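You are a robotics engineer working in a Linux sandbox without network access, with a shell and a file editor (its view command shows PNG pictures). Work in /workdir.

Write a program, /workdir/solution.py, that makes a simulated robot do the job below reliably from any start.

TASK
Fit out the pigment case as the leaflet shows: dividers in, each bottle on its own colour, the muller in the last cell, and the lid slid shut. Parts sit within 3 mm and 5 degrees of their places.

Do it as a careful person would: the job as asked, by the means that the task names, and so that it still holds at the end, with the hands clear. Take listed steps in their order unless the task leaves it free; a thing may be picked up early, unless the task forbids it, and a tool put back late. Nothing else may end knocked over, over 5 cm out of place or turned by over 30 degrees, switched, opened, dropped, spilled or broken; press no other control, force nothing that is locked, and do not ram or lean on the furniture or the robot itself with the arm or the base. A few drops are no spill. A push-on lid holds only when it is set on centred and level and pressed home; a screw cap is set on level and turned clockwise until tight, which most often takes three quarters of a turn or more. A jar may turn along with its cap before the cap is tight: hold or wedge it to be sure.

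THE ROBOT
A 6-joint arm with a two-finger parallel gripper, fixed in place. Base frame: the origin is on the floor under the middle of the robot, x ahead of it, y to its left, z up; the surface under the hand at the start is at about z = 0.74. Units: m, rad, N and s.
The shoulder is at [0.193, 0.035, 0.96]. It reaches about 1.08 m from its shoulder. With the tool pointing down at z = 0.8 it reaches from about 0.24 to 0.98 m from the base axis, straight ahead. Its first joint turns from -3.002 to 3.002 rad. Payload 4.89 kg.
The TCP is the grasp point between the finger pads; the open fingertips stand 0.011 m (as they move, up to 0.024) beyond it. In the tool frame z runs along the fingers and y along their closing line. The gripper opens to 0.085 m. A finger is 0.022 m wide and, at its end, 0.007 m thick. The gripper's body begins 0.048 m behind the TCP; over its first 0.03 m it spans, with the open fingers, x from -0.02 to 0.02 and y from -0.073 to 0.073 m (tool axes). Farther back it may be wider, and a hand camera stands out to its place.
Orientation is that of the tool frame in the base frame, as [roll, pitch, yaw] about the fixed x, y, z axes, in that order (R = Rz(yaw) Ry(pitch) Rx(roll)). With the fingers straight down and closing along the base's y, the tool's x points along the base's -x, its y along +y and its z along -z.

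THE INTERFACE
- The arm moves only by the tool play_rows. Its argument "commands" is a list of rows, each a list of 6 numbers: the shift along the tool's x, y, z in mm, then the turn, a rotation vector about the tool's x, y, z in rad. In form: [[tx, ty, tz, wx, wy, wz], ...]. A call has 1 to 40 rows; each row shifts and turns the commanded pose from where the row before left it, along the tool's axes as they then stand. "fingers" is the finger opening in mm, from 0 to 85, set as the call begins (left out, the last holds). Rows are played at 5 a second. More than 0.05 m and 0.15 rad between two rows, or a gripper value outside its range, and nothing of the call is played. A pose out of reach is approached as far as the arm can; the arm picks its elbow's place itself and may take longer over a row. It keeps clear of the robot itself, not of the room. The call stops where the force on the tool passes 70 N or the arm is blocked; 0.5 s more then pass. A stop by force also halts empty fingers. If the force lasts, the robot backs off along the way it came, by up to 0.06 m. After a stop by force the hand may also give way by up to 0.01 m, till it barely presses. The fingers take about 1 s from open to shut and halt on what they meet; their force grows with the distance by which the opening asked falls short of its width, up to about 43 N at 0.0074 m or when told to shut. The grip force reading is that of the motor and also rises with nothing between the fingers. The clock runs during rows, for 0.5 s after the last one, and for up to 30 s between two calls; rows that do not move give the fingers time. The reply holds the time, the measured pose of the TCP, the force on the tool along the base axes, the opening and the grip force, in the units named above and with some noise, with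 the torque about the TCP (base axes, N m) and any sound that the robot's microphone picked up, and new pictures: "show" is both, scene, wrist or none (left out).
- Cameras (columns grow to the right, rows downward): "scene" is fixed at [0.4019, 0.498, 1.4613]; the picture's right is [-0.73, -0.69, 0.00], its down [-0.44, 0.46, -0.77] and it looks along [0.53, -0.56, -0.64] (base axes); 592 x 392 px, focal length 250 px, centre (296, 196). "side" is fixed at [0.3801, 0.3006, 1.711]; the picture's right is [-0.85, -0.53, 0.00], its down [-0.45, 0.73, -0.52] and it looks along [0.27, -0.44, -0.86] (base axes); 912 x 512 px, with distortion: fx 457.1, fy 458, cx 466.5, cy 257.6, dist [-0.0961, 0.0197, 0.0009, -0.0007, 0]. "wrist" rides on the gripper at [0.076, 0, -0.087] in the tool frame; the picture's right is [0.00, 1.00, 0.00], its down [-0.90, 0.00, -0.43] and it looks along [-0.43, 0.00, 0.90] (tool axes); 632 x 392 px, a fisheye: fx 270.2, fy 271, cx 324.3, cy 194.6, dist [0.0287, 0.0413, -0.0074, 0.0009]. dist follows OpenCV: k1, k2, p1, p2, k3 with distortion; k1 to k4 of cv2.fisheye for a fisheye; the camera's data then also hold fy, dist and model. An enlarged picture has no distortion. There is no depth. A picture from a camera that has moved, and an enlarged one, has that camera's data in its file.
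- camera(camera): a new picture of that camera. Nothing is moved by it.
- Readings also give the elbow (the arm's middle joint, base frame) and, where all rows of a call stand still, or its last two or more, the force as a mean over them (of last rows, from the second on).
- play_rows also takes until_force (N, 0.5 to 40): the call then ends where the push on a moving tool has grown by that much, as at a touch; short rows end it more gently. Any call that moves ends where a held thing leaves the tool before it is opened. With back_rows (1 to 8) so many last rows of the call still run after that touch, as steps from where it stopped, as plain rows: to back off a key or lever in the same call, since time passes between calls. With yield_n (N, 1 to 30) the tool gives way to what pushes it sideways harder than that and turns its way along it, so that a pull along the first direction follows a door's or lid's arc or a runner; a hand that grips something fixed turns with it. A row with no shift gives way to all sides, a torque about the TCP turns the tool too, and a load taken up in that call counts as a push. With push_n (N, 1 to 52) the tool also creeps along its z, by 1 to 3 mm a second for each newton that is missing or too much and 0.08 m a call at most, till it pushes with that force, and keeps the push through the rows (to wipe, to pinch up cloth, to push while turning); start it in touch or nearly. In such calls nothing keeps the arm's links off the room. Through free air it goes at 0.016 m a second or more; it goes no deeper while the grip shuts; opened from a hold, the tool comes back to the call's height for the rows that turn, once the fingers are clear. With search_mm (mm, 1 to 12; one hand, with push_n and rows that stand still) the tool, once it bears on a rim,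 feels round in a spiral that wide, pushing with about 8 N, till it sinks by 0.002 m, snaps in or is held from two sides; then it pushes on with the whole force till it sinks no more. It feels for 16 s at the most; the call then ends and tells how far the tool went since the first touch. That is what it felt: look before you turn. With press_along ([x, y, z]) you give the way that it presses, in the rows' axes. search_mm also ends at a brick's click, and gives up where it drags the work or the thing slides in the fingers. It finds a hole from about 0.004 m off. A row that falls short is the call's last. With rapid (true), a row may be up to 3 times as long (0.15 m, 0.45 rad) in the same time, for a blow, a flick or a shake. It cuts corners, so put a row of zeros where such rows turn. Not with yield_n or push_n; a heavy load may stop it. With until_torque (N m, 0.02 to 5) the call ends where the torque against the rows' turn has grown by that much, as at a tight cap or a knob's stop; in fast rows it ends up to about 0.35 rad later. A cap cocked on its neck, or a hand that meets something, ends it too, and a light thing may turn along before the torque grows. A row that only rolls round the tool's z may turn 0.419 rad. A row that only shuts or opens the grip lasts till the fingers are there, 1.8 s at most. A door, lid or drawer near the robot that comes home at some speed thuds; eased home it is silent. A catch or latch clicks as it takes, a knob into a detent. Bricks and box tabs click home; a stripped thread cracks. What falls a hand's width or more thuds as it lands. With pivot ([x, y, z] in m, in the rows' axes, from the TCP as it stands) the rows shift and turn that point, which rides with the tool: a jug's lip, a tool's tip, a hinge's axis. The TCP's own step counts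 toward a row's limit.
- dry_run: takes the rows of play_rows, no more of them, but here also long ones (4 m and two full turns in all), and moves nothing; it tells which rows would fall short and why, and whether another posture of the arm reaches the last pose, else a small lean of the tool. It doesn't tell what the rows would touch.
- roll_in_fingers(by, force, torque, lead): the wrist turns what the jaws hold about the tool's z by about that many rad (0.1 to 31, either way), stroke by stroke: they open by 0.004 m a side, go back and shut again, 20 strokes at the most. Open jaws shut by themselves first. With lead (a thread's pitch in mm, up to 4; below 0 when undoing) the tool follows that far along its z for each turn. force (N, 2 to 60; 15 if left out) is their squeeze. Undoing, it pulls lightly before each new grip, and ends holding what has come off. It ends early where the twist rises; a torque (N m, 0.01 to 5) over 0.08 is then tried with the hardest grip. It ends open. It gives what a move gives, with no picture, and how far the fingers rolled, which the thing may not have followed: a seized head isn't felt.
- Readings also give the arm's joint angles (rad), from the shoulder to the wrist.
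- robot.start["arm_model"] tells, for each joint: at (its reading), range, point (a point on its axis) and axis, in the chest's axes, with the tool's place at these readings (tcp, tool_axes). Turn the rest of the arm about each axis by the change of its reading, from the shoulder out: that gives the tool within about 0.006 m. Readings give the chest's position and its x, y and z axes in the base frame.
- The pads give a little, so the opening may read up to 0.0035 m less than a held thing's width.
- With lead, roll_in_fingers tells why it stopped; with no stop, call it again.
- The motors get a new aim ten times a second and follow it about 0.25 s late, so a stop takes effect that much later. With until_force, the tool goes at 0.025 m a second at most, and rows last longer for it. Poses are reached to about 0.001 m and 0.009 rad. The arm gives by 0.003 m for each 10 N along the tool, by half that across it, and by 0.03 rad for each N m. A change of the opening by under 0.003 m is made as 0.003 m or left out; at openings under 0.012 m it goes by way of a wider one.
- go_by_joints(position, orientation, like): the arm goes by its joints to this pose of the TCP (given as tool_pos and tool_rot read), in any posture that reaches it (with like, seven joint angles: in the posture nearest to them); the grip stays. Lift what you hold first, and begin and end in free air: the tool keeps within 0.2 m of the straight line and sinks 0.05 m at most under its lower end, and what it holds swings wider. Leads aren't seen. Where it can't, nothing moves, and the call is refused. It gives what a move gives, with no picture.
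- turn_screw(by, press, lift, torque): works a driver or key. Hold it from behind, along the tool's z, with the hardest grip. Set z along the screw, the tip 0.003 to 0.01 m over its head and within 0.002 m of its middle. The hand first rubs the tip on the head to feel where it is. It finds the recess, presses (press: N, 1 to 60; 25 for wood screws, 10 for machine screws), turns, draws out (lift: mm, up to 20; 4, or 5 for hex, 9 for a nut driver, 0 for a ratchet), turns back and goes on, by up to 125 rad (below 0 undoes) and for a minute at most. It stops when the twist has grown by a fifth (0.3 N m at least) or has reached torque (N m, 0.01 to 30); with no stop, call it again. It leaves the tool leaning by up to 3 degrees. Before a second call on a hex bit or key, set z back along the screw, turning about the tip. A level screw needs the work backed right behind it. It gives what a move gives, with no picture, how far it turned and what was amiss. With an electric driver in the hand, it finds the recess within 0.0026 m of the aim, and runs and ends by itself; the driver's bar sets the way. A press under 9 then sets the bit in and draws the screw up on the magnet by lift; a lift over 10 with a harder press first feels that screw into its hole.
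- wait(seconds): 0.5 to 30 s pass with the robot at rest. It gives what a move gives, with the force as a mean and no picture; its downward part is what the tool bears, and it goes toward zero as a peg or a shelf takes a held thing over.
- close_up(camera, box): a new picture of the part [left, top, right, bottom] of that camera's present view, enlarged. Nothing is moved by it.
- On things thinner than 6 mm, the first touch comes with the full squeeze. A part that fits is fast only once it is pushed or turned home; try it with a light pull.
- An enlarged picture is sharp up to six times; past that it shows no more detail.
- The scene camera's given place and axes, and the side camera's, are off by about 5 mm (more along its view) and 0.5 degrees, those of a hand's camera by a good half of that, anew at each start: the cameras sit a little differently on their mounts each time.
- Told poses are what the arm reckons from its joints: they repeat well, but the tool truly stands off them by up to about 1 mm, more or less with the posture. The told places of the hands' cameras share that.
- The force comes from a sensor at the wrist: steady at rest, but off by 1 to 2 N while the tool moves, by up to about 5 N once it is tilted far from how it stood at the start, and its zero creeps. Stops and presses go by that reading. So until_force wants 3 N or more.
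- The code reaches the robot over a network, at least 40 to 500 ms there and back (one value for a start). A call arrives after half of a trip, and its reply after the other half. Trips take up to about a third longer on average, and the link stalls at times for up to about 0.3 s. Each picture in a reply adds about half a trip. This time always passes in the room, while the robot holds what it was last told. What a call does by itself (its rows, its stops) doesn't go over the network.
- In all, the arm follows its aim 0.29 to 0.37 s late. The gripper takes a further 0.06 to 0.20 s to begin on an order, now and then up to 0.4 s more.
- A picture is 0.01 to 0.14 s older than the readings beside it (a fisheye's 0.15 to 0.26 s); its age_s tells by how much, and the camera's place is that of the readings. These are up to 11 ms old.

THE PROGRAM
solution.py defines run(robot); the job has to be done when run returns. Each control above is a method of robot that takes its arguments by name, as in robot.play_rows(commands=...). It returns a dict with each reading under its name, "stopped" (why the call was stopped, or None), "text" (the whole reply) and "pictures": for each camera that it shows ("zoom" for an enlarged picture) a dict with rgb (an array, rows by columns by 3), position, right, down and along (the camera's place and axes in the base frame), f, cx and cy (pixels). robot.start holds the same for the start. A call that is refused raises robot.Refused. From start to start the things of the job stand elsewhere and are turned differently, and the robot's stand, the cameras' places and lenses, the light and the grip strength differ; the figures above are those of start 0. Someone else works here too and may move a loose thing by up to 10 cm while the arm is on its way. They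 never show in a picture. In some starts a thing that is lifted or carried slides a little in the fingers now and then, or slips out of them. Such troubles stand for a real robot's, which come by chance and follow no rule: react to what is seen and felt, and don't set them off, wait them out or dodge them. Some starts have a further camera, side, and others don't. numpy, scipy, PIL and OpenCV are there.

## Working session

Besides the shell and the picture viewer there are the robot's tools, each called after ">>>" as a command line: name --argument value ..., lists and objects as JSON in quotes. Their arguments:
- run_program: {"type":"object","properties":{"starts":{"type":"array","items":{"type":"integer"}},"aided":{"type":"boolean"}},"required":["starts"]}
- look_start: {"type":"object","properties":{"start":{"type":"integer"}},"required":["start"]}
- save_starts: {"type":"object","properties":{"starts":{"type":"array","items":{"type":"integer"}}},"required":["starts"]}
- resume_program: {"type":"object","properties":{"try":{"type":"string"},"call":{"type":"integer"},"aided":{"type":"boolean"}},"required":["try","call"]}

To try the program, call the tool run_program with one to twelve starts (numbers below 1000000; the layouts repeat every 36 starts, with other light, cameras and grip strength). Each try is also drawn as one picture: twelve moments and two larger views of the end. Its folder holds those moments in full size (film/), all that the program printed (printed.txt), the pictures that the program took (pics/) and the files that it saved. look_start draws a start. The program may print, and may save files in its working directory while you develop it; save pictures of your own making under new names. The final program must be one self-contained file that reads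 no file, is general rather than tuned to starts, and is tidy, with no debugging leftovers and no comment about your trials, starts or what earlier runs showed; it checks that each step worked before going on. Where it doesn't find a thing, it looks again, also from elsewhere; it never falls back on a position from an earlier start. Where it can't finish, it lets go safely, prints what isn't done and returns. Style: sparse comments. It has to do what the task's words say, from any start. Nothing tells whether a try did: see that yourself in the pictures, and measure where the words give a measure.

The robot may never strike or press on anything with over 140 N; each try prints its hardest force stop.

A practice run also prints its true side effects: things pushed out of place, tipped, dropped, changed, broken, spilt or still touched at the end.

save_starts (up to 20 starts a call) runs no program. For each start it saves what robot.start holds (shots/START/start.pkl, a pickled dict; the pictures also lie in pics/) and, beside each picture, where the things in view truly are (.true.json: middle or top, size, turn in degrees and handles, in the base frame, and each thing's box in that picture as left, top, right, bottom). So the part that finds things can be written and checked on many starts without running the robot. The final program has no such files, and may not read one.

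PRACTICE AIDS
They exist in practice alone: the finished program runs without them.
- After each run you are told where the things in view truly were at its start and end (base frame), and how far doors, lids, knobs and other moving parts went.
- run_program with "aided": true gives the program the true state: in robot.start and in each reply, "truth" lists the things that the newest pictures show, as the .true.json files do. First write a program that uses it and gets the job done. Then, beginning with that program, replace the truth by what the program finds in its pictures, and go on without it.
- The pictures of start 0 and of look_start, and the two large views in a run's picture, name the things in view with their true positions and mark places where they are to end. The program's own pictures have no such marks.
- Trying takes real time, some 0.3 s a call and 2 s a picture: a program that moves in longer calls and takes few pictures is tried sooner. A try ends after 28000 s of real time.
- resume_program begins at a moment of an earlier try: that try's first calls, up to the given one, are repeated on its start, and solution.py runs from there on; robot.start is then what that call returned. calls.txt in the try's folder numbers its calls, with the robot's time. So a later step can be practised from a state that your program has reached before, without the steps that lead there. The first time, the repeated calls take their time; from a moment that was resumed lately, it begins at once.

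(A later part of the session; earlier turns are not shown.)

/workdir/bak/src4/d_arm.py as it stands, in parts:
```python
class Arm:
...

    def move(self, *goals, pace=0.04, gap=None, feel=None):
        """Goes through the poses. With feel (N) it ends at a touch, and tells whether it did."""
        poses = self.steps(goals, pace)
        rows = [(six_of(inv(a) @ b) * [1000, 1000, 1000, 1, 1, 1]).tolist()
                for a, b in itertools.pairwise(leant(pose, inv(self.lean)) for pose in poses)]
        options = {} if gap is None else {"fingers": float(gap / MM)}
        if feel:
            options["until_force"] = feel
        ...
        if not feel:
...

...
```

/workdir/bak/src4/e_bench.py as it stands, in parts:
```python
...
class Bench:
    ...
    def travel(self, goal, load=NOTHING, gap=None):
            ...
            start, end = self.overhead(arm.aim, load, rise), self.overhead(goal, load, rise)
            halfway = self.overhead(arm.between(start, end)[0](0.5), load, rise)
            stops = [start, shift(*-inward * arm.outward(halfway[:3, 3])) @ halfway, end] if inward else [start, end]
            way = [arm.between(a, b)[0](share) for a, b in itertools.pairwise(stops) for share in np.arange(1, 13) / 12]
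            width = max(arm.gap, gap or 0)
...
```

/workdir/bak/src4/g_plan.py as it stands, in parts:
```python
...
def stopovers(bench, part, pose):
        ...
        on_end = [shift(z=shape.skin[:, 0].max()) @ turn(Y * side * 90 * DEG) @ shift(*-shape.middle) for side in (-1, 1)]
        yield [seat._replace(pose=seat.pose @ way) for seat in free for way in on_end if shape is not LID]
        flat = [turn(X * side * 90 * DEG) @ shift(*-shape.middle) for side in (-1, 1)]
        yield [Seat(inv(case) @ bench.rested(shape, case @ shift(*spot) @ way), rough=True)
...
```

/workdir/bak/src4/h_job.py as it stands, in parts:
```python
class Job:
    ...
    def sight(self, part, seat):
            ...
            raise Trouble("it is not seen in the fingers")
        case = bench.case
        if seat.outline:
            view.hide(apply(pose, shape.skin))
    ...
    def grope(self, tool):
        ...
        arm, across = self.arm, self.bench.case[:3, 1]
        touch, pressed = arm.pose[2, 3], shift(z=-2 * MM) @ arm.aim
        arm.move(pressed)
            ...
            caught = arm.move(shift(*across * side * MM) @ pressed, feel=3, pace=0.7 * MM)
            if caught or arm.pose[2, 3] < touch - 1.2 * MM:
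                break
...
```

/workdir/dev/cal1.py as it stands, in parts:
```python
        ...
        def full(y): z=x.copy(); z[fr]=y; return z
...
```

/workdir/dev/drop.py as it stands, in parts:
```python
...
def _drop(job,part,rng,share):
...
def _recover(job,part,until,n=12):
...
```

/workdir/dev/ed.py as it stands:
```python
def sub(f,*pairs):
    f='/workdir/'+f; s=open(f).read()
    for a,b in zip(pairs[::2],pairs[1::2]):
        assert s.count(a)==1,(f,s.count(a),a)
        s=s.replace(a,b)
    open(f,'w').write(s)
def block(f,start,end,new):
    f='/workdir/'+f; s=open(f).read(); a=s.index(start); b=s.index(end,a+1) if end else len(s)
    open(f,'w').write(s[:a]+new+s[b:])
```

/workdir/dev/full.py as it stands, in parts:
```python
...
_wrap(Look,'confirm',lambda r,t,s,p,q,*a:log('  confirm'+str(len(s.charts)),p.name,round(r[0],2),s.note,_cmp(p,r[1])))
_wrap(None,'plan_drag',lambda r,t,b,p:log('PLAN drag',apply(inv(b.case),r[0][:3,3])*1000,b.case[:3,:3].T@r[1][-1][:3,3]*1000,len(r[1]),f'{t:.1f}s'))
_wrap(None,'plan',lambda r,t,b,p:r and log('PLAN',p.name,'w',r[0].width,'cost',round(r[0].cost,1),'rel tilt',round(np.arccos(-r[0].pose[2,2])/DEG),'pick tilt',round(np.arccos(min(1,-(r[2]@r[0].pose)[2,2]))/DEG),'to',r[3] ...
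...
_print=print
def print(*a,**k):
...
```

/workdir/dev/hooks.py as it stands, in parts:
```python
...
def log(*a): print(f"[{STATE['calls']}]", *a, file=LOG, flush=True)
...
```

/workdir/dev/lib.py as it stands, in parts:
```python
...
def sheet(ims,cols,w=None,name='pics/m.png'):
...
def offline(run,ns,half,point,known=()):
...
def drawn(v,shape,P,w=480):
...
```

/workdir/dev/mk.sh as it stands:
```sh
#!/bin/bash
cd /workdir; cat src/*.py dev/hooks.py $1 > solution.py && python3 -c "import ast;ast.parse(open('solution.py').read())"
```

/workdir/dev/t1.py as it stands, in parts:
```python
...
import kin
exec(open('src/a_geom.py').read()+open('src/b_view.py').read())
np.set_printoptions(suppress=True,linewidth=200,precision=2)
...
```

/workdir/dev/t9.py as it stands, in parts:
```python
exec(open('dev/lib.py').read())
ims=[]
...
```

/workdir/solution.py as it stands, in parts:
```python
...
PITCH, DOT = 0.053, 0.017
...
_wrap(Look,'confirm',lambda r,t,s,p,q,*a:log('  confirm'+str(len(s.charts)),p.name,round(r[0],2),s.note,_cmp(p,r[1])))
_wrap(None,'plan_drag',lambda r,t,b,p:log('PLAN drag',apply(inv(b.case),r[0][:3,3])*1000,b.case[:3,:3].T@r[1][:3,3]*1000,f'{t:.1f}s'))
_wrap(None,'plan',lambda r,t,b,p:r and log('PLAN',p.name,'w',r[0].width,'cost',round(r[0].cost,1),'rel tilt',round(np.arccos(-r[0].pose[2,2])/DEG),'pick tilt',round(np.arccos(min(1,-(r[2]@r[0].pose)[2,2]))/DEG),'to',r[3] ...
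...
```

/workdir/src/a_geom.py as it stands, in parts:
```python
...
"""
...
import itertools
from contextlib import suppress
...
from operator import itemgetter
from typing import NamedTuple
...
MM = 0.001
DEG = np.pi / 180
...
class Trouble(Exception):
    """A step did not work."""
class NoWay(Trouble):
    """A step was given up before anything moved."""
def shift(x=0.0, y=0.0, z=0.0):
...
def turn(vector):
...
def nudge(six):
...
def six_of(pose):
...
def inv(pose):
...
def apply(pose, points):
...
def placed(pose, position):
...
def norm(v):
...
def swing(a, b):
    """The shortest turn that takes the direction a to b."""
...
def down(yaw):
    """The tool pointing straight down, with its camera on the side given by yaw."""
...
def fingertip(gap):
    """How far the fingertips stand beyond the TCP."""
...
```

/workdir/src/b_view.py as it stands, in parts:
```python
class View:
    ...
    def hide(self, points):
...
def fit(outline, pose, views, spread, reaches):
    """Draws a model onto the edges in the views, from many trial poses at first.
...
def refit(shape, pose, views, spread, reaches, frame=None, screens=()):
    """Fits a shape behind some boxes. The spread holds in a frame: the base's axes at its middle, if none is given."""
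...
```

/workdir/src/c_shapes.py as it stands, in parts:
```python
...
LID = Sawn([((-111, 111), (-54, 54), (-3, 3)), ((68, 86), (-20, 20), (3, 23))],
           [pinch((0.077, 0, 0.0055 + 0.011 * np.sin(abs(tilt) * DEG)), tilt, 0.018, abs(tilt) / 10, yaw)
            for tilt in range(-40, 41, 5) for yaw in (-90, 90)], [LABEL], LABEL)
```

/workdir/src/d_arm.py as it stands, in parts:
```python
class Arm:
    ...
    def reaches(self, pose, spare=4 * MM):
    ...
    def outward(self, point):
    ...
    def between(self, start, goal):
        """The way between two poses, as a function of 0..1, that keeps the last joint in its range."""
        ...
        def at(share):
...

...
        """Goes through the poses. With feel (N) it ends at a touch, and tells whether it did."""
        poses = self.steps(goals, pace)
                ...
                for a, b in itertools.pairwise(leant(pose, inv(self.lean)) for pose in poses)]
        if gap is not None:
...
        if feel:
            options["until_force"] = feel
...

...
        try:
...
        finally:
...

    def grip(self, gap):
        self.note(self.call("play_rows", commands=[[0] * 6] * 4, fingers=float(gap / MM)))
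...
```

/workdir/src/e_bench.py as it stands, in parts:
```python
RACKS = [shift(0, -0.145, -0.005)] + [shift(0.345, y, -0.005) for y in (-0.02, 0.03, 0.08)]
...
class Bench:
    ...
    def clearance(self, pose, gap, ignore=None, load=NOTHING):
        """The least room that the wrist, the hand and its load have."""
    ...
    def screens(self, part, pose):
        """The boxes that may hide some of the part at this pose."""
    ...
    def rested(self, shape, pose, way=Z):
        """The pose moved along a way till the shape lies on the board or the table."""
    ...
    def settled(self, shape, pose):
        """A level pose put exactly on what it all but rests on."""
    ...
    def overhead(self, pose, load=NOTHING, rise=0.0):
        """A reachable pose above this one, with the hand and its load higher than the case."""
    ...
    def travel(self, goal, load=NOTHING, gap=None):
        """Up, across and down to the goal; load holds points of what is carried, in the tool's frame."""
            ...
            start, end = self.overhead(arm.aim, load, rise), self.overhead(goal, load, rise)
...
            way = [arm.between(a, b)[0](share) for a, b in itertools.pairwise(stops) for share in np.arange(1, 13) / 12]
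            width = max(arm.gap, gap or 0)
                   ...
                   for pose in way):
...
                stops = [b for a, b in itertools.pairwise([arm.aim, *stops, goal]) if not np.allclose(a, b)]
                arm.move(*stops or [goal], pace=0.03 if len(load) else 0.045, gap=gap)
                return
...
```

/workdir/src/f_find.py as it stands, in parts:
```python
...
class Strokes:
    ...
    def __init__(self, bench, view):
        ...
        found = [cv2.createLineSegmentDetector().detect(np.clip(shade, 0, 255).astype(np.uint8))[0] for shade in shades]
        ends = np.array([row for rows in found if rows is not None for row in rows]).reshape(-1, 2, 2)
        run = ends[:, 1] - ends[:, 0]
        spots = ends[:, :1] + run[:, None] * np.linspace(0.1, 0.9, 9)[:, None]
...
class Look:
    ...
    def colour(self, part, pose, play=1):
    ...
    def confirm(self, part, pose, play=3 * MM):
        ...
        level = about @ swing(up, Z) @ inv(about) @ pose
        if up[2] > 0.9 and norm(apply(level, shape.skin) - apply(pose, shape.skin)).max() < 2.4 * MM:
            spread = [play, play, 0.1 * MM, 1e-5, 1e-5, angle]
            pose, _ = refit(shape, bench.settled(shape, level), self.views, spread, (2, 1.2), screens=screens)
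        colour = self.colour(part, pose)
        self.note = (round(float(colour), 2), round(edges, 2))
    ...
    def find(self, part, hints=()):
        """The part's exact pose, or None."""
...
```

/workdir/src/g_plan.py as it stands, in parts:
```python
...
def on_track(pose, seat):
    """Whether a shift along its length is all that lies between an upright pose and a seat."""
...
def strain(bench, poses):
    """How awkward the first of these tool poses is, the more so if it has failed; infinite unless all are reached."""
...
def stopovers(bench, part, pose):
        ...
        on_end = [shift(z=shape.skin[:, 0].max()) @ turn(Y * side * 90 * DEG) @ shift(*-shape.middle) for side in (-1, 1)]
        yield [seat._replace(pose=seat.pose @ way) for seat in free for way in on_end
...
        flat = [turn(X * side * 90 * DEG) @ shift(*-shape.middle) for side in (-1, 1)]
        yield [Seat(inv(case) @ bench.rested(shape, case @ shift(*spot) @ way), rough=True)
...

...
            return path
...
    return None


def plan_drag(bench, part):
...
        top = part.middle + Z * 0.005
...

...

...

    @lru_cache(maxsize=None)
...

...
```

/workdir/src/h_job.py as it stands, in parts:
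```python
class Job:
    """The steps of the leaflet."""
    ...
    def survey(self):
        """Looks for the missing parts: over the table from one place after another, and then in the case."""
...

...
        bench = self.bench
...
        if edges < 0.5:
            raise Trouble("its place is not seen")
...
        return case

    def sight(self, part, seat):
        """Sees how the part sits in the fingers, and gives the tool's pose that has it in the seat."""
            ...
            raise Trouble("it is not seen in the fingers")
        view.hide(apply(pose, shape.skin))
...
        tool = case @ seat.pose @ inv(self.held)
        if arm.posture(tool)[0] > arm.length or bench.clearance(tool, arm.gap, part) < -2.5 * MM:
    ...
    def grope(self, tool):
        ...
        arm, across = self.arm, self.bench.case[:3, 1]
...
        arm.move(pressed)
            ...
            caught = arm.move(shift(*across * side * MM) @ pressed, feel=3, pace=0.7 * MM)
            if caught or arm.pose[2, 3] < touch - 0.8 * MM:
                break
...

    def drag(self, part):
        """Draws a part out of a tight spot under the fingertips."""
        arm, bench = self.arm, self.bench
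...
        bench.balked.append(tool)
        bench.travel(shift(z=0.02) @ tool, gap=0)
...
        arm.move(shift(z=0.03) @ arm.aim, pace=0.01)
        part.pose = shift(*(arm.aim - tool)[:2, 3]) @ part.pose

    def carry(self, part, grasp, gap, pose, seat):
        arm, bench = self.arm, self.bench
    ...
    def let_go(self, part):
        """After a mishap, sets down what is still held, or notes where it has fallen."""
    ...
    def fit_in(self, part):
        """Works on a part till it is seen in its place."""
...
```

```bash
cd /workdir && python3 dev/br.py 024
```

```text
== 024_start100
@129 short F(252,20,15 t8) w5>0,-145,-5 OK 1 w5>0,-145,-5 
@159 short F(52,-130,9 t0) w5>0,-145,-5 OK 1 w5>0,-145,-5 
@188 short F(27,-107,-6 t90) drag(0,20,0) F(27,-98,-6 t90) drag(0,20,0) F(28,-79,-6 t90) drag(-20,0,0) F(9,-79,-6 t90) drag(-20,0,0) F(-0,-78,-6 t90) drag(-20,0,0) F(-3,-78,-6 t90) drag(-20,0,0) F(-16,-78,-6 t90) drag(20,0,-0) F(-11,-78,-5 t90) drag(20,0,-0) F(2,-78,-6 t90) drag(20,0,-0) F(20,-78,-6 t90) drag(-20,-0,0) F(1,-78,-6 t90) drag(20,0,-0) F(21,-79,-6 t90) drag(-20,-0,0) FAIL F(345,30,12 t0) w5>0,-145,-5 OK 1 w5>0,-145,-5 
@354 short F(193,-5,-6 t90) w34>362,-20,49 F(345,-19,49 t90) w5>0,-145,-5 OK 2 w5>0,-145,-5 
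@424 short F(233,54,-6 t90) w34>328,-20,49 "it does not go in"@534 F(-1,-145,49 t90) w5>0,-145,-5 OK 2 w5>0,-145,-5 
@576 short F(166,24,-0 t108) drag(20,1,-0) "om after the stop)"@586 F(168,26,-6 t90) w34>17,-145,49 F(-1,-144,49 t90) w5>0,-145,-5 OK 3 w5>0,-145,-5 
@658 short F(154,-14,-6 t90) w34>-17,-145,49 F(-1,-138,49 t88) w5>0,-145,-5 OK 2 "tted out and shut."@741
== 024_start105
@129 short F(213,29,-5 t90) w34>120,-233,-18 F(120,-250,-18 t90) w34>-17,-145,49 F(-0,-138,48 t90) w5>17,-145,49 "s not where it was"@175 F(-0,-137,49 t90) w5>0,-145,-5 OK 4 w5>0,-145,-5 
@209 short F(72,-110,9 t0) w5>0,-145,-5 OK 1 w5>0,-145,-5 
@238 short F(-40,-28,5 t74 !e4/t90@244) drag(20,-0,0) F(-26,-25,2 t76 !e1/t90@255) drag(20,-0,0) F(-20,-23,1 t80 !e2/t90@266) drag(-20,-0,-0) F(-30,-24,1 t81 !e1/t90@277) drag(20,-0,0) F(-11,-22,-6 t90 !e7/t90@288) " no way to take it"@288 FAIL F(345,31,12 t0) w5>0,-145,-5 OK 1 w5>0,-145,-5 
@318 short F(183,45,9 t0) w5>0,-145,-5 OK 1 w5>0,-145,-5 
@349 short F(204,-45,-5 t90) w34>120,-233,-18 F(121,-250,-18 t90) w34>-17,-145,49 F(0,-142,44 t90 !e5/t90@397) w5>0,-145,-5 OK 3 w5>0,-145,-5 
@425 short F(255,22,9 t0) w5>0,-145,-5 OK 1 w5>0,-145,-5 
@454 short F(226,-18,-5 t90) w34>328,-20,49 F- F(347,68,40 t50 !e29/t0@491) w5>0,-145,-5 "the grip missed"@498 F(344,-12,50 t90) w5>0,-145,-5 OK 3 "tted out and shut."@520
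== 024_start107
@130 short F(283,24,9 t28) drag(-19,6,0) F(276,22,7 t37) drag(-19,7,0) F(275,22,6 t50) drag(-19,7,0) F(267,20,5 t70 !e2/t56@167) w34>328,-20,49 "the grip missed"@174 F(265,15,3 t71) w34>17,-145,49 "the grip missed"@187 F(264,7,2 t65) drag(-20,-0,0) F(264,8,2 t68) drag(-20,-0,0) F(264,8,2 t68) drag(-20,-0,0) F(264,8,2 t73) w34>17,-145,49 F(-0,-147,50 t90) w5>0,-145,-5 "hing left the tool"@277 OK 10 w5>0,-145,-5 
@288 short F(100,-91,-6 t90) w34>17,-145,49 "hing left the tool"@301 F(43,-104,16 t169) w5>-17,-145,49 F(-1,-144,49 t90) w5>0,-145,-5 OK 3 w5>0,-145,-5 
@356 short F(217,-36,9 t0) w5>0,-145,-5 OK 1 w5>0,-145,-5 
@387 short F(163,-48,43 t46) w5>0,-145,-5 OK 1 w5>0,-145,-5 
@416 short F(261,25,2 t58) drag(-19,6,0) F(258,20,-6 t90) w34>328,-20,49 F(344,-17,49 t90) w34>328,-20,49 F(344,-17,50 t90) w34>328,-20,49 F(344,-13,50 t89) w34>328,-20,49 F(345,-22,49 t90) w34>328,-20,49 F- F- F- F- "hing left the tool"@589 F(188,-8,-6 t90) w34>362,-20,49 F(345,-13,49 t90) w5>0,-145,-5 OK 9 w5>0,-145,-5 
@655 short F(224,40,-6 t90) w34>328,-20,49 F- F(344,-28,50 t90) w34>328,-20,49 F(345,-20,49 t90) w34>328,-20,49 F(345,-20,50 t91) w34>328,-20,49 F(345,-21,49 t91) w34>328,-20,49 F(345,-20,49 t91) w34>328,-20,49 F(345,-20,49 t90) w34>328,-20,49 F(345,-20,49 t90) w34>328,-20,49 F(345,-20,49 t90) w34>328,-20,49 F(344,-20,49 t90) w34>328,-20,49 F(345,-20,49 t90) w34>328,-20,49 F(344,-20,49 t90) w34>328,-20,49 FAIL F(347,28,11 t10) w5>0,-145,-5 OK 1 w5>0,-145,-5 
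@911 short F(42,-120,3 t59) drag(0,-20,-0) F(43,-123,4 t59) drag(-10,-17,0) F(41,-124,4 t58) drag(-10,-17,0) F(40,-125,4 t57) drag(-10,-17,0) F(33,-113,-6 t90) drag(-20,35,0) F(17,-85,-3 t101 !e3/t90@972) drag(-17,10,0) F(6,-79,-2 t102 !e4/t90@983) drag(-20,0,0) F(-1,-77,-3 t103 !e3/t90@994) drag(20,0,-0) F(-0,-77,-4 t102 !e3/t90@1005) drag(20,0,-0) F(2,-78,-3 t100 !e3/t90@1016) drag(20,0,-0) "om after the stop)"@1022 F(9,-78,-3 t101 !e3/t90@1028) drag(20,0,-0) FAIL "tted out and shut."@1034
== 024_start83
@125 short F(40,-0,38 t74) w34>17,-145,49 F(-1,-144,49 t90) w5>0,-145,-5 OK 2 w5>0,-145,-5 "hing left the tool"@233 F(38,-95,-6 t90) drag(-19,-5,0) F(20,-100,-6 t90) drag(19,5,-0) F(28,-97,-6 t90) drag(-19,-5,0) F(10,-102,-6 t90) drag(19,5,-0) F(16,-100,-6 t90) drag(-19,5,0) F(4,-96,-6 t90) drag(-39,-10,0) F(-11,-99,-6 t90) drag(-97,-26,0) F(-30,-104,-6 t90) drag(19,5,-0) F(-25,-102,-6 t90) drag(-19,-5,0) F(-38,-105,-6 t90) dr ... ) w5>0,-145,-5 "it does not go in"@1048 F(350,-23,21 t0) w5>0,-145,-5 "it does not go in"@1150 F(1,-250,-3 t0) w5>0,-145,-5 "om after the stop)"@1243 FAIL "tted out and shut."@1246
```

```bash
cd /workdir && cp -r src bak/src4 && python3 - <<'E'
exec(open('dev/ed.py').read())
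sub('src/a_geom.py','import itertools\n','import heapq\nimport itertools\n')
block('src/g_plan.py','def plan_drag',None,'''def cheapest_path(toll, is_goal, farthest=45):
    """The cells of a grid from (0, 0) to a goal, or None. toll gives a cell's price, infinite if it is barred."""
    queue, tolls = [(0, [(0, 0)])], {(0, 0): 0}
    while queue:
        cost, path = heapq.heappop(queue)
        if len(path) > 3 and is_goal(path[-1]):
            return path
        for x, y in itertools.product((-1, 0, 1), repeat=2):
            cell = path[-1][0] + x, path[-1][1] + y
            if cell not in tolls and len(path) < farthest:
                tolls[cell] = toll(cell)
                if tolls[cell] < np.inf:
                    heapq.heappush(queue, (cost + np.hypot(x, y) * tolls[cell], path + [cell]))
    return None


def plan_drag(bench, part):
    """For a part that cannot be taken: where shut fingers press on it, and shifts that lead to where it can."""
    arm, shape = bench.arm, part.shape
    skin, axis = apply(part.pose, shape.skin), part.pose[:3, 0 if part.racks else 2]
    yaw, top = np.arctan2(axis[1], axis[0]), skin[skin[:, 2] > skin[:, 2].max() - 0.004].mean(0)
    if part.racks and abs(part.pose[2, 1]) > 0.97:
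        top = part.middle + Z * 0.005
    overlap = min(0, bench.room(skin + Z * 2 * MM, part)) - MM

    def way(cell):
        return shift(*bench.case[:3, :2] @ cell * 6 * MM)

    def toll(tool, cell):
        room, tool = bench.room(apply(way(cell), skin) + Z * 2 * MM, part, 2 * MM), way(cell) @ tool
        free = room > overlap and arm.reaches(tool) and bench.clearance(tool, 0, part) > 1.2 * MM
        return 7 - 3 * room / MM if free else np.inf

    @lru_cache(maxsize=None)
    def roomy(cell):
        points = apply(bench.rested(shape, way(cell) @ part.pose), shape.skin) + Z * 0.006
        astride = shift(*points.mean(0)[:2], points[:, 2].min() + fingertip(0.06))
        return bench.room(points, part) > 0.004 and any(
            arm.reaches(tool, 0.01) and bench.clearance(tool, 0.06, part) > 0.004
            for tool in (astride @ down(yaw), astride @ down(yaw + np.pi)))

    presses = []
    for x, tilt, spin in itertools.product((0, -0.035, 0.035) if part.racks else (0,), range(0, 50, 12), range(4)):
        tool = shift(*top + axis * x) @ turn(np.cross(arm.outward(top), Z) * tilt * DEG) @ down(yaw + spin * 90 * DEG)
        tool = tool @ shift(z=-fingertip(0) - 0.011 * np.tan(tilt * DEG))
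        if toll(tool, (0, 0)) < np.inf:
            presses.append((30 * abs(x) + strain(bench, [tool]), tool))
    for _, tool in sorted(presses, key=first)[:12]:
        if path := cheapest_path(partial(toll, tool), roomy):
            return tool, [way(cell) for cell in path]
    raise NoWay("there is no way to take it")
''')
sub('src/a_geom.py','from functools import lru_cache\n','from functools import lru_cache, partial\n')
sub('src/g_plan.py','''        yield [seat._replace(pose=seat.pose @ way) for seat in free for way in on_end if shape is not LID]
''','''        yield [seat._replace(pose=seat.pose @ way) for seat in free for way in on_end
               if seat.pose is RACKS[0] and abs(pose[2, 0]) < 0.9]
''')
sub('src/d_arm.py','''    def move(self, *goals, pace=0.04, gap=None, feel=None):
        """Goes through the poses. With feel (N) it ends at a touch, and tells whether it did."""''',
'''    def move(self, *goals, pace=0.04, gap=None, feel=None, **options):
        """Goes through the poses. With feel (N) it ends at a touch, and tells whether it did."""''',
'''        options = {} if gap is None else {"fingers": float(gap / MM)}
''','''        if gap is not None:
            options["fingers"] = float(gap / MM)
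''',
'''    def grip(self, gap):''','''    def wipe(self, shifts, push):
        """Goes through the shifts with the force reading held at push (N) from below."""
        try:
            self.move(*[way @ self.aim for way in shifts], pace=0.0045, feel=7,
                      push_n=float(max(1, push)), press_along=(-self.aim[2, :3]).tolist())
        finally:
            self.aim = placed(self.aim, self.pose[:3, 3])

    def grip(self, gap):''')
block('src/h_job.py','    def drag(self','    def carry(','''    def drag(self, part):
        """Draws a part out of a tight spot under the fingertips."""
        arm, bench = self.arm, self.bench
        tool, shifts = plan_drag(bench, part)
        bench.balked.append(tool)
        bench.travel(shift(z=0.02) @ tool, gap=0)
        unloaded = arm.force[2]
        if arm.move(shift(z=-0.012) @ tool, feel=3.5, pace=0.003):
            arm.wipe(shifts, unloaded + 3.5)
        arm.move(shift(z=0.03) @ arm.aim, pace=0.01)
        part.pose = shift(*(arm.aim - tool)[:2, 3]) @ part.pose

''')
sub('src/h_job.py','touch, pressed = arm.pose[2, 3], shift(z=-2 * MM) @ arm.aim','touch, pressed = arm.pose[2, 3], shift(z=-1.3 * MM) @ arm.aim',
'arm.pose[2, 3] < touch - 1.2 * MM','arm.pose[2, 3] < touch - 0.8 * MM')
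block('src/h_job.py','''        case = bench.case
        if seat.outline:''','        tool = case @ seat.pose','''        view.hide(apply(pose, shape.skin))
        case = self.locate(seat.outline, view) if seat.outline else bench.case
''')
sub('src/h_job.py','''    def sight(self, part, seat):''','''    def locate(self, outline, view):
        """The case's pose by the edges of the case or of a rack."""
        bench = self.bench
        fitted = [part for part in bench.parts if part.done]
        for part in fitted:
            view.hide(apply(part.pose, part.shape.skin))
        near, far = (fit(outline, bench.case, [view], np.array([play, play, 0.5, 1, 1, 2.5 * play]) * MM,
                         (2 * play, play, 1.2, 1)) for play in (2, 5))
        case, edges = far if far[1] > near[1] + 0.1 else near
        if edges < 0.5:
            raise Trouble("its place is not seen")
        if outline is case_outline:
            moved = bench.case @ nudge(six_of(inv(bench.case) @ case) * [1, 1, 0, 0, 0, 1]) @ inv(bench.case)
            bench.case = moved @ bench.case
            for part in fitted:
                part.pose = moved @ part.pose
        return case

    def sight(self, part, seat):''')
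sub('src/e_bench.py','''            halfway = self.overhead(arm.between(start, end)[0](0.5), load, rise)
            stops = [start, shift(*-inward * arm.outward(halfway[:3, 3])) @ halfway, end] if inward else [start, end]
''','''            at, _, angle = arm.between(start, end)
            turn_first = len(load) and angle > 1 and not rise
            halfway = self.overhead(placed(end, at(0.5)[:3, 3]) if turn_first else at(0.5), load, rise)
            halfway = shift(*-inward * arm.outward(halfway[:3, 3])) @ halfway
            stops = [start, halfway, end] if inward or turn_first else [start, end]
''','''                stops = [b for a, b in itertools.pairwise([arm.aim, *stops, goal]) if not np.allclose(a, b)]
''','''                if width > arm.gap + 0.005 and start[2, 3] > arm.aim[2, 3]:
                    arm.move(stops.pop(0))
                stops = [b for a, b in itertools.pairwise([arm.aim, *stops, goal]) if not np.allclose(a, b)]
''')
sub('dev/full.py',"b.case[:3,:3].T@r[1][:3,3]*1000,f'{t:.1f}s'))","b.case[:3,:3].T@r[1][-1][:3,3]*1000,len(r[1]),f'{t:.1f}s'))")
E
grep -n "view" runs/024_start107/log.txt | awk -F'[][]' '$2>=960 && $2<=1000' ; grep -n "view" runs/024_start105/log.txt | awk -F'[][]' '$2>=238 && $2<=256';grep -n "view" runs/024_start107/log.txt | awk -F'[][]' '$2>=130 && $2<=226' | tr '\n' ' '
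```

```text
1721:[961] view 277
1741:[968] view 278
1743:[970] view 279
1745:[972] view 280
1763:[979] view 281
1765:[981] view 282
1767:[983] view 283
1785:[990] view 284
1787:[992] view 285
1789:[994] view 286
437:[240] view 85
439:[242] view 86
441:[244] view 87
459:[251] view 88
461:[253] view 89
463:[255] view 90
243:[132] view 50 245:[134] view 51 247:[136] view 52 265:[143] view 53 267:[145] view 54 269:[147] view 55 285:[152] view 56 287:[154] view 57 289:[156] view 58 307:[163] view 59 309:[165] view 60 311:[167] view 61 324:[169] view 62 333:[176] view 63 335:[178] view 64 337:[180] view 65 350:[182] view 66 359:[189] view 67 361:[191] view 68 363:[193] view 69 381:[200] view 70 383:[202] view 71 385:[204] view 72 403:[211] view 73 405:[213] view 74 407:[215] view 75 425:[222] view 76 427:[224] view 77 429:[226] view 78 
```

```bash
cd /workdir && cat > dev/t10.py <<'E'
exec(open('dev/lib.py').read())
ims=[]
for run,n,pt in [('024_start107',278,(17,-85)),('024_start107',281,(6,-79)),('024_start107',284,(0,-79)),('024_start105',85,(-40,-28)),('024_start105',88,(-26,-25)),('024_start107',59,(267,20)),('024_start107',76,(264,8))]:
    L,b=offline(run,[n,n+1,n+2],0.12,(pt[0]*MM,pt[1]*MM,0),[(0,None)])
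    p=b.parts[1]; shape=p.shape
    P=L.find(p)
    m=apply(P,shape.middle)
    t=min([t for t in L.views[0].truth if 'short' in t['name']],key=lambda t:norm(m-t['centre']))
    sc=b.screens(p,P)
    P2,e=refit(shape,P,L.views,[.002]*3+[.05]*3,(2,1.2),screens=sc)
    up=P[:3,1]*np.sign(P[2,1]); about=shift(*m); level=about@swing(up,Z)@inv(about)@P
    low=apply(P,shape.skin)[:,2].min()-apply(level,shape.skin)[:,2].min()
    Q,e2=refit(shape,b.settled(shape,shift(z=low)@level),L.views,[.003,.003,.0001,1e-5,1e-5,.08],(4,2,1.2),screens=sc)
    print(run,n,'true tilt',t['tilt'],'got',round(np.arccos(P[2,2])/DEG),(m-t['centre'])*1000,round(e,2),'level',(apply(Q,shape.middle)-t['centre'])*1000,round(e2,2))
    if n in (281,85,59): ims+=[drawn(v,p.shape,P,400) for v in L.views]
sheet(ims,3)
E
python3 dev/t10.py
```

```text
024_start107 278 true tilt 90 got 101 [-0.01  0.18  3.13] 0.74 level [-0.53  0.28  0.45] 0.7
024_start107 281 true tilt 90 got 90 [-0.98  0.12  0.73] 0.77 level [-0.98  0.13  0.72] 0.78
024_start107 284 true tilt 90 got 90 [ 0.19 -0.89  0.43] 0.8 level [ 0.18 -0.8   0.45] 0.79
024_start105 85 true tilt 90 got 74 [0.44 0.   3.87] 0.73 level [1.64 0.1  1.16] 0.8Traceback (most recent call last):
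  File "/workdir/dev/t10.py", line 7, in <module>
    m=apply(P,shape.middle)
  File "<string>", line 79, in apply
TypeError: 'NoneType' object is not subscriptable
```

View /workdir/pics/m.png

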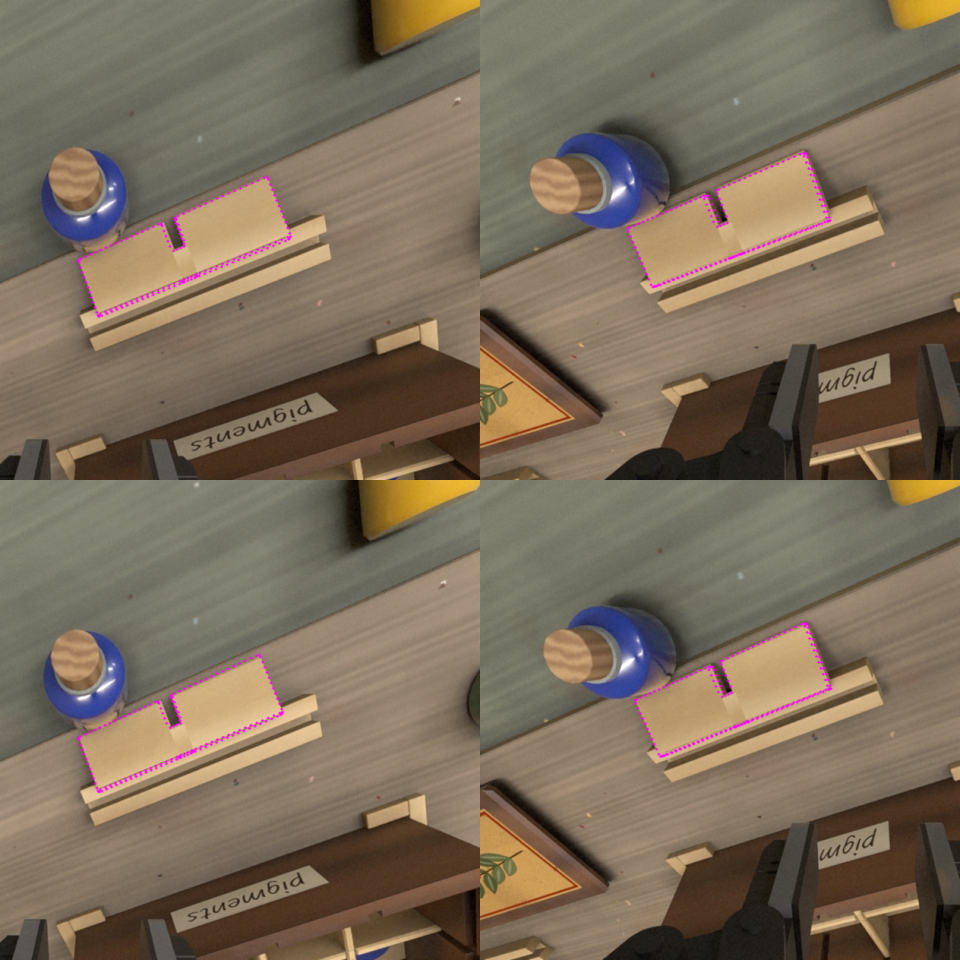

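```bash
cd /workdir && sed -i 's/    P=L.find(p)$/    P=L.find(p)\n    if P is None: print(run,n,"None"); continue/' dev/t10.py && python3 dev/t10.py
```

```text
024_start107 278 true tilt 90 got 101 [-0.01  0.18  3.13] 0.74 level [-0.53  0.28  0.45] 0.7
024_start107 281 true tilt 90 got 90 [-0.98  0.12  0.73] 0.77 level [-0.98  0.13  0.72] 0.78
024_start107 284 true tilt 90 got 90 [ 0.19 -0.89  0.43] 0.8 level [ 0.18 -0.8   0.45] 0.79
024_start105 85 true tilt 90 got 74 [0.44 0.   3.87] 0.73 level [1.64 0.1  1.16] 0.8
024_start105 88 None
024_start107 59 true tilt 56 got 70 [-1.26  0.48  2.09] 0.8 level [ 0.38 -0.53 -3.86] 0.57
024_start107 76 true tilt 74 got 83 [-1.1  -0.01  2.4 ] 0.83 level [ 0.19  0.7  -3.22] 0.61
```

```bash
cd /workdir && python3 - <<'E'
exec(open('dev/ed.py').read())
block('src/f_find.py','        if up[2] > 0.9 and norm(','        colour = self.colour(part, pose)','''        if up[2] > 0.93:
            askew = norm(apply(level, shape.skin) - apply(pose, shape.skin)).max()
            level = bench.settled(shape, shift(z=min(0, 2 * MM - askew)) @ level)
            spread = [play, play, 0.1 * MM, 1e-5, 1e-5, angle]
            level, share = refit(shape, level, self.views, spread, (2, 1.2), screens=screens)
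            if askew < 2.4 * MM or share > edges - 0.06:
                pose = level
''')
sub('src/f_find.py','''        ends = np.array([row for rows in found if rows is not None for row in rows]).reshape(-1, 2, 2)
''','''        found = [rows for rows in found if rows is not None]
        if not found:
            raise NoWay("a picture shows no edges")
        ends = np.concatenate(found).reshape(-1, 2, 2)
''')
E
cat > dev/d1.py <<'E'
def _work(job):
    b=job.bench; job.survey(); rng=np.random.default_rng(int(b.arm.lens.rgb.sum())%100000)
    job.fit_in(b.parts[0]); ok=bad=0
    def place(rng):
        a=RACKS[rng.integers(1,4)][:3,3]; s=rng.uniform(0,1)
        r=rng.random()
        if r<.3: return shift(rng.uniform(-.05,.1),rng.uniform(-.14,-.085),0)@turn(Z*rng.normal()*.2)@turn(X*rng.normal()*.15)
        if r<.55: return shift(*a)@shift(rng.uniform(-.05,0),rng.normal()*.01,0)@turn(X*rng.normal()*.1)
        if r<.7: e,yaw=RACKS[0][:3,3],0
        else: e,yaw=np.array([rng.choice([-1,0,1])*PITCH,0,0]),rng.choice([-1,1])*90*DEG
        return shift(*a+(e-a)*s)@turn(Z*yaw*min(1,2*s))@turn(X*rng.normal()*.05)
    for part in b.parts[1:4]:
        home=part.home; part.home=part.racks[0]
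        until=lambda p:on_track(p.pose,b.case@RACKS[0])
        if not _recover(job,part,until): break
        while ok+bad<7:
            try: _drop(job,part,rng,place)
            except Trouble as e:
                log('PRINT',e)
                if job.held is not None: job.let_go(part)
            if _recover(job,part,until): ok+=1
            else: bad+=1; break
        if ok+bad>=7 or part.pose is None: break
    _print('ok',ok,'bad',bad)
    for p in b.parts: p.done=True
Job.work=_work
E
dev/mk.sh "dev/full.py dev/drop.py dev/d1.py"
```

```text
(no output)
```

>>> run_program --starts '[100,105,107,83]' --aided true

```text
start 100: the program ran to its end; ended at 1837 s after 942 calls; force stops 0; side effects: none; picture: runs/025_start100/film.png
truly, at the start (base frame, m): long divider middle [0.547, 0.448, 0.772], turned -45.0 degrees; short divider middle [0.95, 0.363, 0.772], turned -45.0 degrees; short divider middle [0.915, 0.328, 0.772], turned -45.0 degrees; short divider middle [0.88, 0.293, 0.772], turned -45.0 degrees; ultramarine bottle middle [0.293, 0.651, 0.778], turned -149.0 degrees; malachite bottle middle [0.362, 0.775, 0.778], turned 55.0 degrees; yellow ochre bottle middle [0.449, 0.82, 0.778], turned 25.0 degrees; cinnabar bottle middle [0.421, 0.684, 0.778], turned -27.0 degrees; vine black bottle middle [0.404, 0.569, 0.778], turned -40.0 degrees; chalk white bottle middle [0.332, 0.699, 0.778], turned -45.0 degrees; violet earth bottle middle [0.535, 0.808, 0.778], turned -130.0 degrees; stone muller middle [0.487, 0.416, 0.772], turned -39.0 degrees; sliding lid middle [0.77, 0.261, 0.773], turned -45.0 degrees
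truly, at the end (base frame, m): long divider middle [0.65, 0.55, 0.777], turned -45.0 degrees; short divider middle [0.95, 0.363, 0.772], turned -45.0 degrees; short divider middle [0.917, 0.329, 0.772], turned -45.0 degrees; short divider middle [0.548, 0.449, 0.772], turned -45.0 degrees; ultramarine bottle middle [0.293, 0.651, 0.778], turned -149.0 degrees; malachite bottle middle [0.362, 0.775, 0.778], turned 55.0 degrees; yellow ochre bottle middle [0.449, 0.819, 0.778], turned 25.0 degrees; cinnabar bottle middle [0.421, 0.684, 0.778], turned -27.0 degrees; vine black bottle middle [0.404, 0.568, 0.778], turned -40.0 degrees; chalk white bottle middle [0.332, 0.699, 0.778], turned -45.0 degrees; violet earth bottle middle [0.535, 0.807, 0.778], turned -130.0 degrees; stone muller middle [0.486, 0.415, 0.771], turned -38.0 degrees; sliding lid middle [0.77, 0.261, 0.773], turned -45.0 degrees; pigment case middle [0.65, 0.55, 0.79], turned -45.0 degrees; pigment case work board middle [0.643, 0.501, 0.752], turned -45.0 degrees; pigment case leaflet middle [0.826, 0.685, 0.873], turned -45.0 degrees
ok 7 bad 0
The case is fitted out and shut.

start 105: the program ran to its end; ended at 1748 s after 645 calls; force stops 0; side effects: none; picture: runs/025_start105/film.png
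truly, at the start (base frame, m): long divider middle [0.654, -0.12, 0.772], turned -90.0 degrees; short divider middle [0.879, -0.465, 0.772], turned -90.0 degrees; short divider middle [0.829, -0.465, 0.772], turned -90.0 degrees; short divider middle [0.779, -0.465, 0.772], turned -90.0 degrees; ultramarine bottle middle [0.679, 0.032, 0.778], turned 65.0 degrees; malachite bottle middle [0.79, 0.049, 0.778], turned -113.0 degrees; yellow ochre bottle middle [0.657, 0.103, 0.778], turned -87.0 degrees; cinnabar bottle middle [0.547, 0.256, 0.76], turned -132.0 degrees; vine black bottle middle [0.86, 0.27, 0.772], turned -76.0 degrees; chalk white bottle middle [0.693, 0.203, 0.778], turned 141.0 degrees; violet earth bottle middle [0.885, 0.177, 0.778], turned 168.0 degrees; stone muller middle [0.59, -0.02, 0.772], turned -178.0 degrees; sliding lid middle [0.679, -0.41, 0.773], turned -90.0 degrees
truly, at the end (base frame, m): long divider middle [0.799, -0.121, 0.777], turned -90.0 degrees; short divider middle [0.879, -0.465, 0.772], turned -90.0 degrees; short divider middle [0.655, -0.12, 0.772], turned -90.0 degrees; short divider middle [0.852, -0.418, 0.762], turned 88.0 degrees; ultramarine bottle middle [0.679, 0.032, 0.778], turned 65.0 degrees; malachite bottle middle [0.79, 0.049, 0.778], turned -113.0 degrees; yellow ochre bottle middle [0.657, 0.103, 0.778], turned -87.0 degrees; cinnabar bottle middle [0.547, 0.256, 0.76], turned -132.0 degrees; vine black bottle middle [0.86, 0.271, 0.771], turned -76.0 degrees; chalk white bottle middle [0.693, 0.203, 0.778], turned 141.0 degrees; violet earth bottle middle [0.885, 0.177, 0.778], turned 168.0 degrees; stone muller middle [0.59, -0.02, 0.772], turned -178.0 degrees; sliding lid middle [0.679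, -0.41, 0.773], turned -90.0 degrees; pigment case middle [0.799, -0.12, 0.79], turned -90.0 degrees; pigment case work board middle [0.759, -0.15, 0.752], turned -90.0 degrees; pigment case leaflet middle [1.019, -0.15, 0.873], turned -90.0 degrees
ok 6 bad 1
The case is fitted out and shut.

start 107: the program ran to its end; ended at 2188 s after 1043 calls; force stops 0; side effects: none; picture: runs/025_start107/film.png
truly, at the start (base frame, m): long divider middle [0.704, -0.12, 0.772], turned -90.0 degrees; short divider middle [0.929, -0.465, 0.772], turned -90.0 degrees; short divider middle [0.879, -0.465, 0.772], turned -90.0 degrees; short divider middle [0.829, -0.465, 0.772], turned -90.0 degrees; ultramarine bottle middle [0.732, 0.083, 0.778], turned 82.0 degrees; malachite bottle middle [0.78, 0.144, 0.778], turned 0.0 degrees; yellow ochre bottle middle [0.854, 0.214, 0.778], turned 28.0 degrees; cinnabar bottle middle [0.81, 0.041, 0.778], turned -57.0 degrees; vine black bottle middle [0.928, 0.299, 0.761], turned 180.0 degrees; chalk white bottle middle [0.678, 0.238, 0.778], turned -88.0 degrees; violet earth bottle middle [0.755, 0.212, 0.778], turned 20.0 degrees; stone muller middle [0.662, 0.166, 0.778], turned 53.0 degrees; sliding lid middle [0.729, -0.41, 0.773], turned -90.0 degrees; pigment case work board middle [0.809, -0.15, 0.752], turned -90.0 degrees; pigment case middle [0.849, -0.12, 0.79], turned -90.0 degrees
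truly, at the end (base frame, m): long divider middle [0.849, -0.119, 0.777], turned -90.0 degrees; short divider middle [0.704, -0.118, 0.772], turned 90.0 degrees; short divider middle [0.643, -0.123, 0.758], turned -173.0 degrees; short divider middle [0.637, -0.133, 0.751], turned 0.0 degrees; ultramarine bottle middle [0.732, 0.083, 0.778], turned 82.0 degrees; malachite bottle middle [0.78, 0.144, 0.778], turned 0.0 degrees; yellow ochre bottle middle [0.854, 0.214, 0.778], turned 28.0 degrees; cinnabar bottle middle [0.81, 0.041, 0.778], turned -57.0 degrees; vine black bottle middle [0.928, 0.299, 0.761], turned 180.0 degrees; chalk white bottle middle [0.678, 0.238, 0.778], turned -88.0 degrees; violet earth bottle middle [0.755, 0.212, 0.778], turned 20.0 degrees; stone muller middle [0.662, 0.166, 0.778], turned 53.0 degrees; sliding lid middle [0.729, -0.41, 0.773], turned -90.0 degrees; pigment case middle [0.849, -0.12, 0.79], turned -90.0 degrees; pigment case work board middle [0.809, -0.15, 0.752], turned -90.0 degrees; pigment case leaflet middle [1.069, -0.15, 0.873], turned -90.0 degrees
ok 5 bad 2
The case is fitted out and shut.

start 83: the program ran to its end; ended at 377 s after 179 calls; force stops 0; side effects: none; picture: runs/025_start83/film.png
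truly, at the start (base frame, m): long divider middle [0.413, -0.512, 0.772], turned -135.0 degrees; short divider middle [0.328, -0.915, 0.772], turned -135.0 degrees; short divider middle [0.293, -0.88, 0.772], turned -135.0 degrees; short divider middle [0.257, -0.844, 0.772], turned -135.0 degrees; ultramarine bottle middle [0.527, -0.373, 0.778], turned 69.0 degrees; malachite bottle middle [0.676, -0.322, 0.778], turned 128.0 degrees; yellow ochre bottle middle [0.745, -0.392, 0.778], turned 133.0 degrees; cinnabar bottle middle [0.6, -0.479, 0.778], turned -152.0 degrees; vine black bottle middle [0.809, -0.433, 0.778], turned 179.0 degrees; chalk white bottle middle [0.627, -0.278, 0.778], turned 30.0 degrees; violet earth bottle middle [0.738, -0.477, 0.778], turned -135.0 degrees; stone muller middle [0.675, -0.413, 0.778], turned -135.0 degrees; sliding lid middle [0.226, -0.735, 0.773], turned -135.0 degrees
truly, at the end (base frame, m): long divider middle [0.516, -0.615, 0.777], turned -135.0 degrees; short divider middle [0.328, -0.915, 0.772], turned -135.0 degrees; short divider middle [0.293, -0.88, 0.772], turned -135.0 degrees; short divider middle [0.466, -0.652, 0.814], turned -44.0 degrees; ultramarine bottle middle [0.527, -0.373, 0.778], turned 69.0 degrees; malachite bottle middle [0.676, -0.322, 0.778], turned 128.0 degrees; yellow ochre bottle middle [0.745, -0.392, 0.778], turned 133.0 degrees; cinnabar bottle middle [0.6, -0.479, 0.778], turned -152.0 degrees; vine black bottle middle [0.809, -0.433, 0.778], turned 179.0 degrees; chalk white bottle middle [0.627, -0.278, 0.778], turned 30.0 degrees; violet earth bottle middle [0.738, -0.477, 0.778], turned -135.0 degrees; stone muller middle [0.675, -0.413, 0.778], turned -135.0 degrees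; sliding lid middle [0.226, -0.735, 0.773], turned -135.0 degrees; pigment case middle [0.515, -0.614, 0.79], turned -135.0 degrees; pigment case work board middle [0.466, -0.607, 0.752], turned -135.0 degrees; pigment case leaflet middle [0.65, -0.791, 0.873], turned -135.0 degrees
ok 0 bad 1
The case is fitted out and shut.
```

```bash
cd /workdir && python3 dev/br.py 025
```

```text
== 025_start100
@133 short F(100,-99,-6 t90) w34>17,-145,49 F(-1,-146,49 t90) w5>0,-145,-5 OK 2 w5>0,-145,-5 
@189 short F(102,-106,-6 t90) w34>-17,-145,49 F(-0,-147,50 t90) w5>0,-145,-5 OK 2 w5>0,-145,-5 
@248 short F(73,-18,36 t82) w34>-17,-145,49 F(-0,-145,49 t90) w5>0,-145,-5 OK 2 w5>0,-145,-5 
@391 short F(283,9,0 t91 !e3/t90@397) w34>17,-145,49 "s not where it was"@399 F(282,10,2 t91) w34>17,-145,49 "s not where it was"@407 F(282,10,2 t91) w34>-17,-145,49 F(0,-145,49 t90) w5>0,-145,-5 OK 4 w5>0,-145,-5 
@462 short F(308,8,4 t108 !e2/t122@468) w34>17,-145,49 "the grip missed"@475 F(306,8,5 t106 !e3/t122@481) w34>17,-145,49 "the grip missed"@488 F(306,8,5 t106 !e2/t122@494) w34>17,-145,49 "the grip missed"@501 F(305,8,5 t107 !e2/t123@507) w34>17,-145,49 "the grip missed"@514 F(304,8,4 t107 !e1/t121@520) w34>17,-145,49 "the grip missed"@527 F(304,9,9 t179) w5>-17,-145,49 F(-3,-145,49 t90) w5>0,-145,-5 OK 7 w5>0,-145,-5 
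@583 short F(100,-83,9 t0) w5>0,-145,-5 OK 1 w5>0,-145,-5 
@613 short F(195,-7,-6 t90) w34>120,-233,-18 F(120,-250,-18 t90) w34>-17,-145,49 "it does not go in"@747 F(89,-250,-18 t90) w34>-17,-145,49 "it does not go in"@856 F(89,-250,-18 t90) w34>-17,-145,49 F(-0,-137,49 t90) w5>0,-145,-5 OK 5 "tted out and shut."@942
== 025_start105
@139 short F(231,48,-6 t90) w34>17,-145,49 F(-0,-137,49 t90) w5>0,-145,-5 OK 2 w5>0,-145,-5 
@193 short F(323,41,21 t0) w5>0,-145,-5 OK 1 w5>0,-145,-5 
@224 short F(76,-122,4 t60 !e4/t63@230) drag(6,-18,-0) F(81,-119,-5 t90) w34>-17,-145,49 F(0,-138,49 t90) w5>0,-145,-5 OK 3 w5>0,-145,-5 
@285 short F(304,51,4 t58) drag(-60,-0,0) F(305,52,4 t64) drag(-60,6,0) F(302,51,8 t63 !e5/t66@313) drag(-30,-48,0) F(303,51,7 t62 !e4/t64@323) drag(-60,6,0) F(303,52,4 t63) drag(-60,6,0) F(302,52,4 t63) drag(-60,6,0) F(301,52,4 t64) drag(-60,6,0) F(300,52,4 t63) drag(-60,6,0) F(301,54,4 t53) drag(-60,6,0) F(302,51,3 t69) drag(-72,-12,0) F(300,52,4 t65) drag(-54,6,0) F(298,52,6 t64 !e3/t64@411) drag(-54,6,0) FAIL F(345,30,12 t10) w5>0,-145,-5 OK 1 w5>0,-145,-5 
@445 short F(214,76,-6 t90) w34>17,-145,49 F(0,-136,49 t91) w5>0,-145,-5 OK 2 w5>0,-145,-5 
@509 short F(-37,-123,9 t0) w5>0,-145,-5 OK 1 w5>0,-145,-5 
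@542 short F(262,10,2 t90) w34>-17,-145,49 "s not where it was"@550 F(262,10,2 t90) w34>-17,-145,49 "the grip missed"@563 F(264,5,3 t62) drag(-30,-12,0) F(264,5,3 t64) drag(-24,-18,0) F(264,5,4 t66) drag(-24,-18,0) F(263,6,2 t90) w34>-17,-145,49 F(0,-146,51 t90) w5>0,-145,-5 OK 7 "tted out and shut."@645
== 025_start107
@124 short F(304,-20,11 t3) w5>0,-145,-5 "hing left the tool"@138 F(10,-138,22 t8 !e2/t0@145) w5>0,-145,-5 OK 2 w5>0,-145,-5 
@173 short F(299,-13,16 t30) w5>0,-145,-5 OK 1 w5>0,-145,-5 
@207 short F(269,-8,1 t90) w34>-17,-145,49 "s not where it was"@215 F(269,-8,2 t90) w34>-17,-145,49 "s not where it was"@223 F(269,-8,2 t91) w34>-17,-145,49 F(0,-137,49 t90) w5>0,-145,-5 "s not where it was"@256 F(0,-137,49 t90) w5>0,-145,-5 "s not where it was"@264 F(0,-137,49 t90) w5>0,-145,-5 "s not where it was"@272 F(0,-137,49 t90) w5>0,-145,-5 "s not where it was"@280 F(0,-137,50 t90) w5>0,-145,-5 "s not where it was"@288 F(-41,63,-9 t40 !e201/t90@295) " no way to take it"@295 FAIL F(345,30,12 t0) w5>0,-145,-5 "it does not go in"@385 OK 1 w5>0,-145,-5 
@406 short F(246,-7,8 t160 !e4/t0@412) w5>-17,-145,49 F(-1,-206,-5 t88) w34>-17,-145,49 "hand met something"@439 F(-1,-205,-5 t89) w34>-17,-145,49 "far in the fingers"@486 F(-13,-232,-10 t91) w34>-17,-145,49 "hand met something"@501 F(-13,-232,-10 t89) w34>17,-145,49 "far in the fingers"@530 F(14,-203,-4 t90) w34>17,-145,49 "hand met something"@546 F(14,-203,-5 t91) w34>17,-145,49 "hand met something"@556 F(14,-203,-5 t91) w34 ... F(345,79,12 t0) w5>0,-145,-5 F(9,-121,4 t100) w34>17,-145,49 F(-5,-204,8 t125 !e9/t91@711) w34>17,-145,49 "the grip missed"@718 F- F(-0,-138,49 t90) w5>0,-145,-5 OK 4 w5>0,-145,-5 
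@757 short F(180,19,-6 t90) w34>-17,-145,49 "it does not go in"@857 F(90,-250,-18 t90) w34>17,-145,49 F(0,-144,49 t90) w5>0,-145,-5 OK 3 w5>0,-145,-5 
@943 short F(70,0,58 t43) w5>0,-145,-5 OK 1 w5>0,-145,-5 
@976 short F(-44,-118,3 t64) drag(162,-60,0) F(-45,-116,-6 t90) drag(-84,-36,-0) F(-121,-125,-6 t90) w34>17,-145,49 F(-0,-142,50 t90) w5>0,-145,-5 OK 4 "tted out and shut."@1043
== 025_start83
@132 short F- F- F- F- F- FAIL "tted out and shut."@179
```

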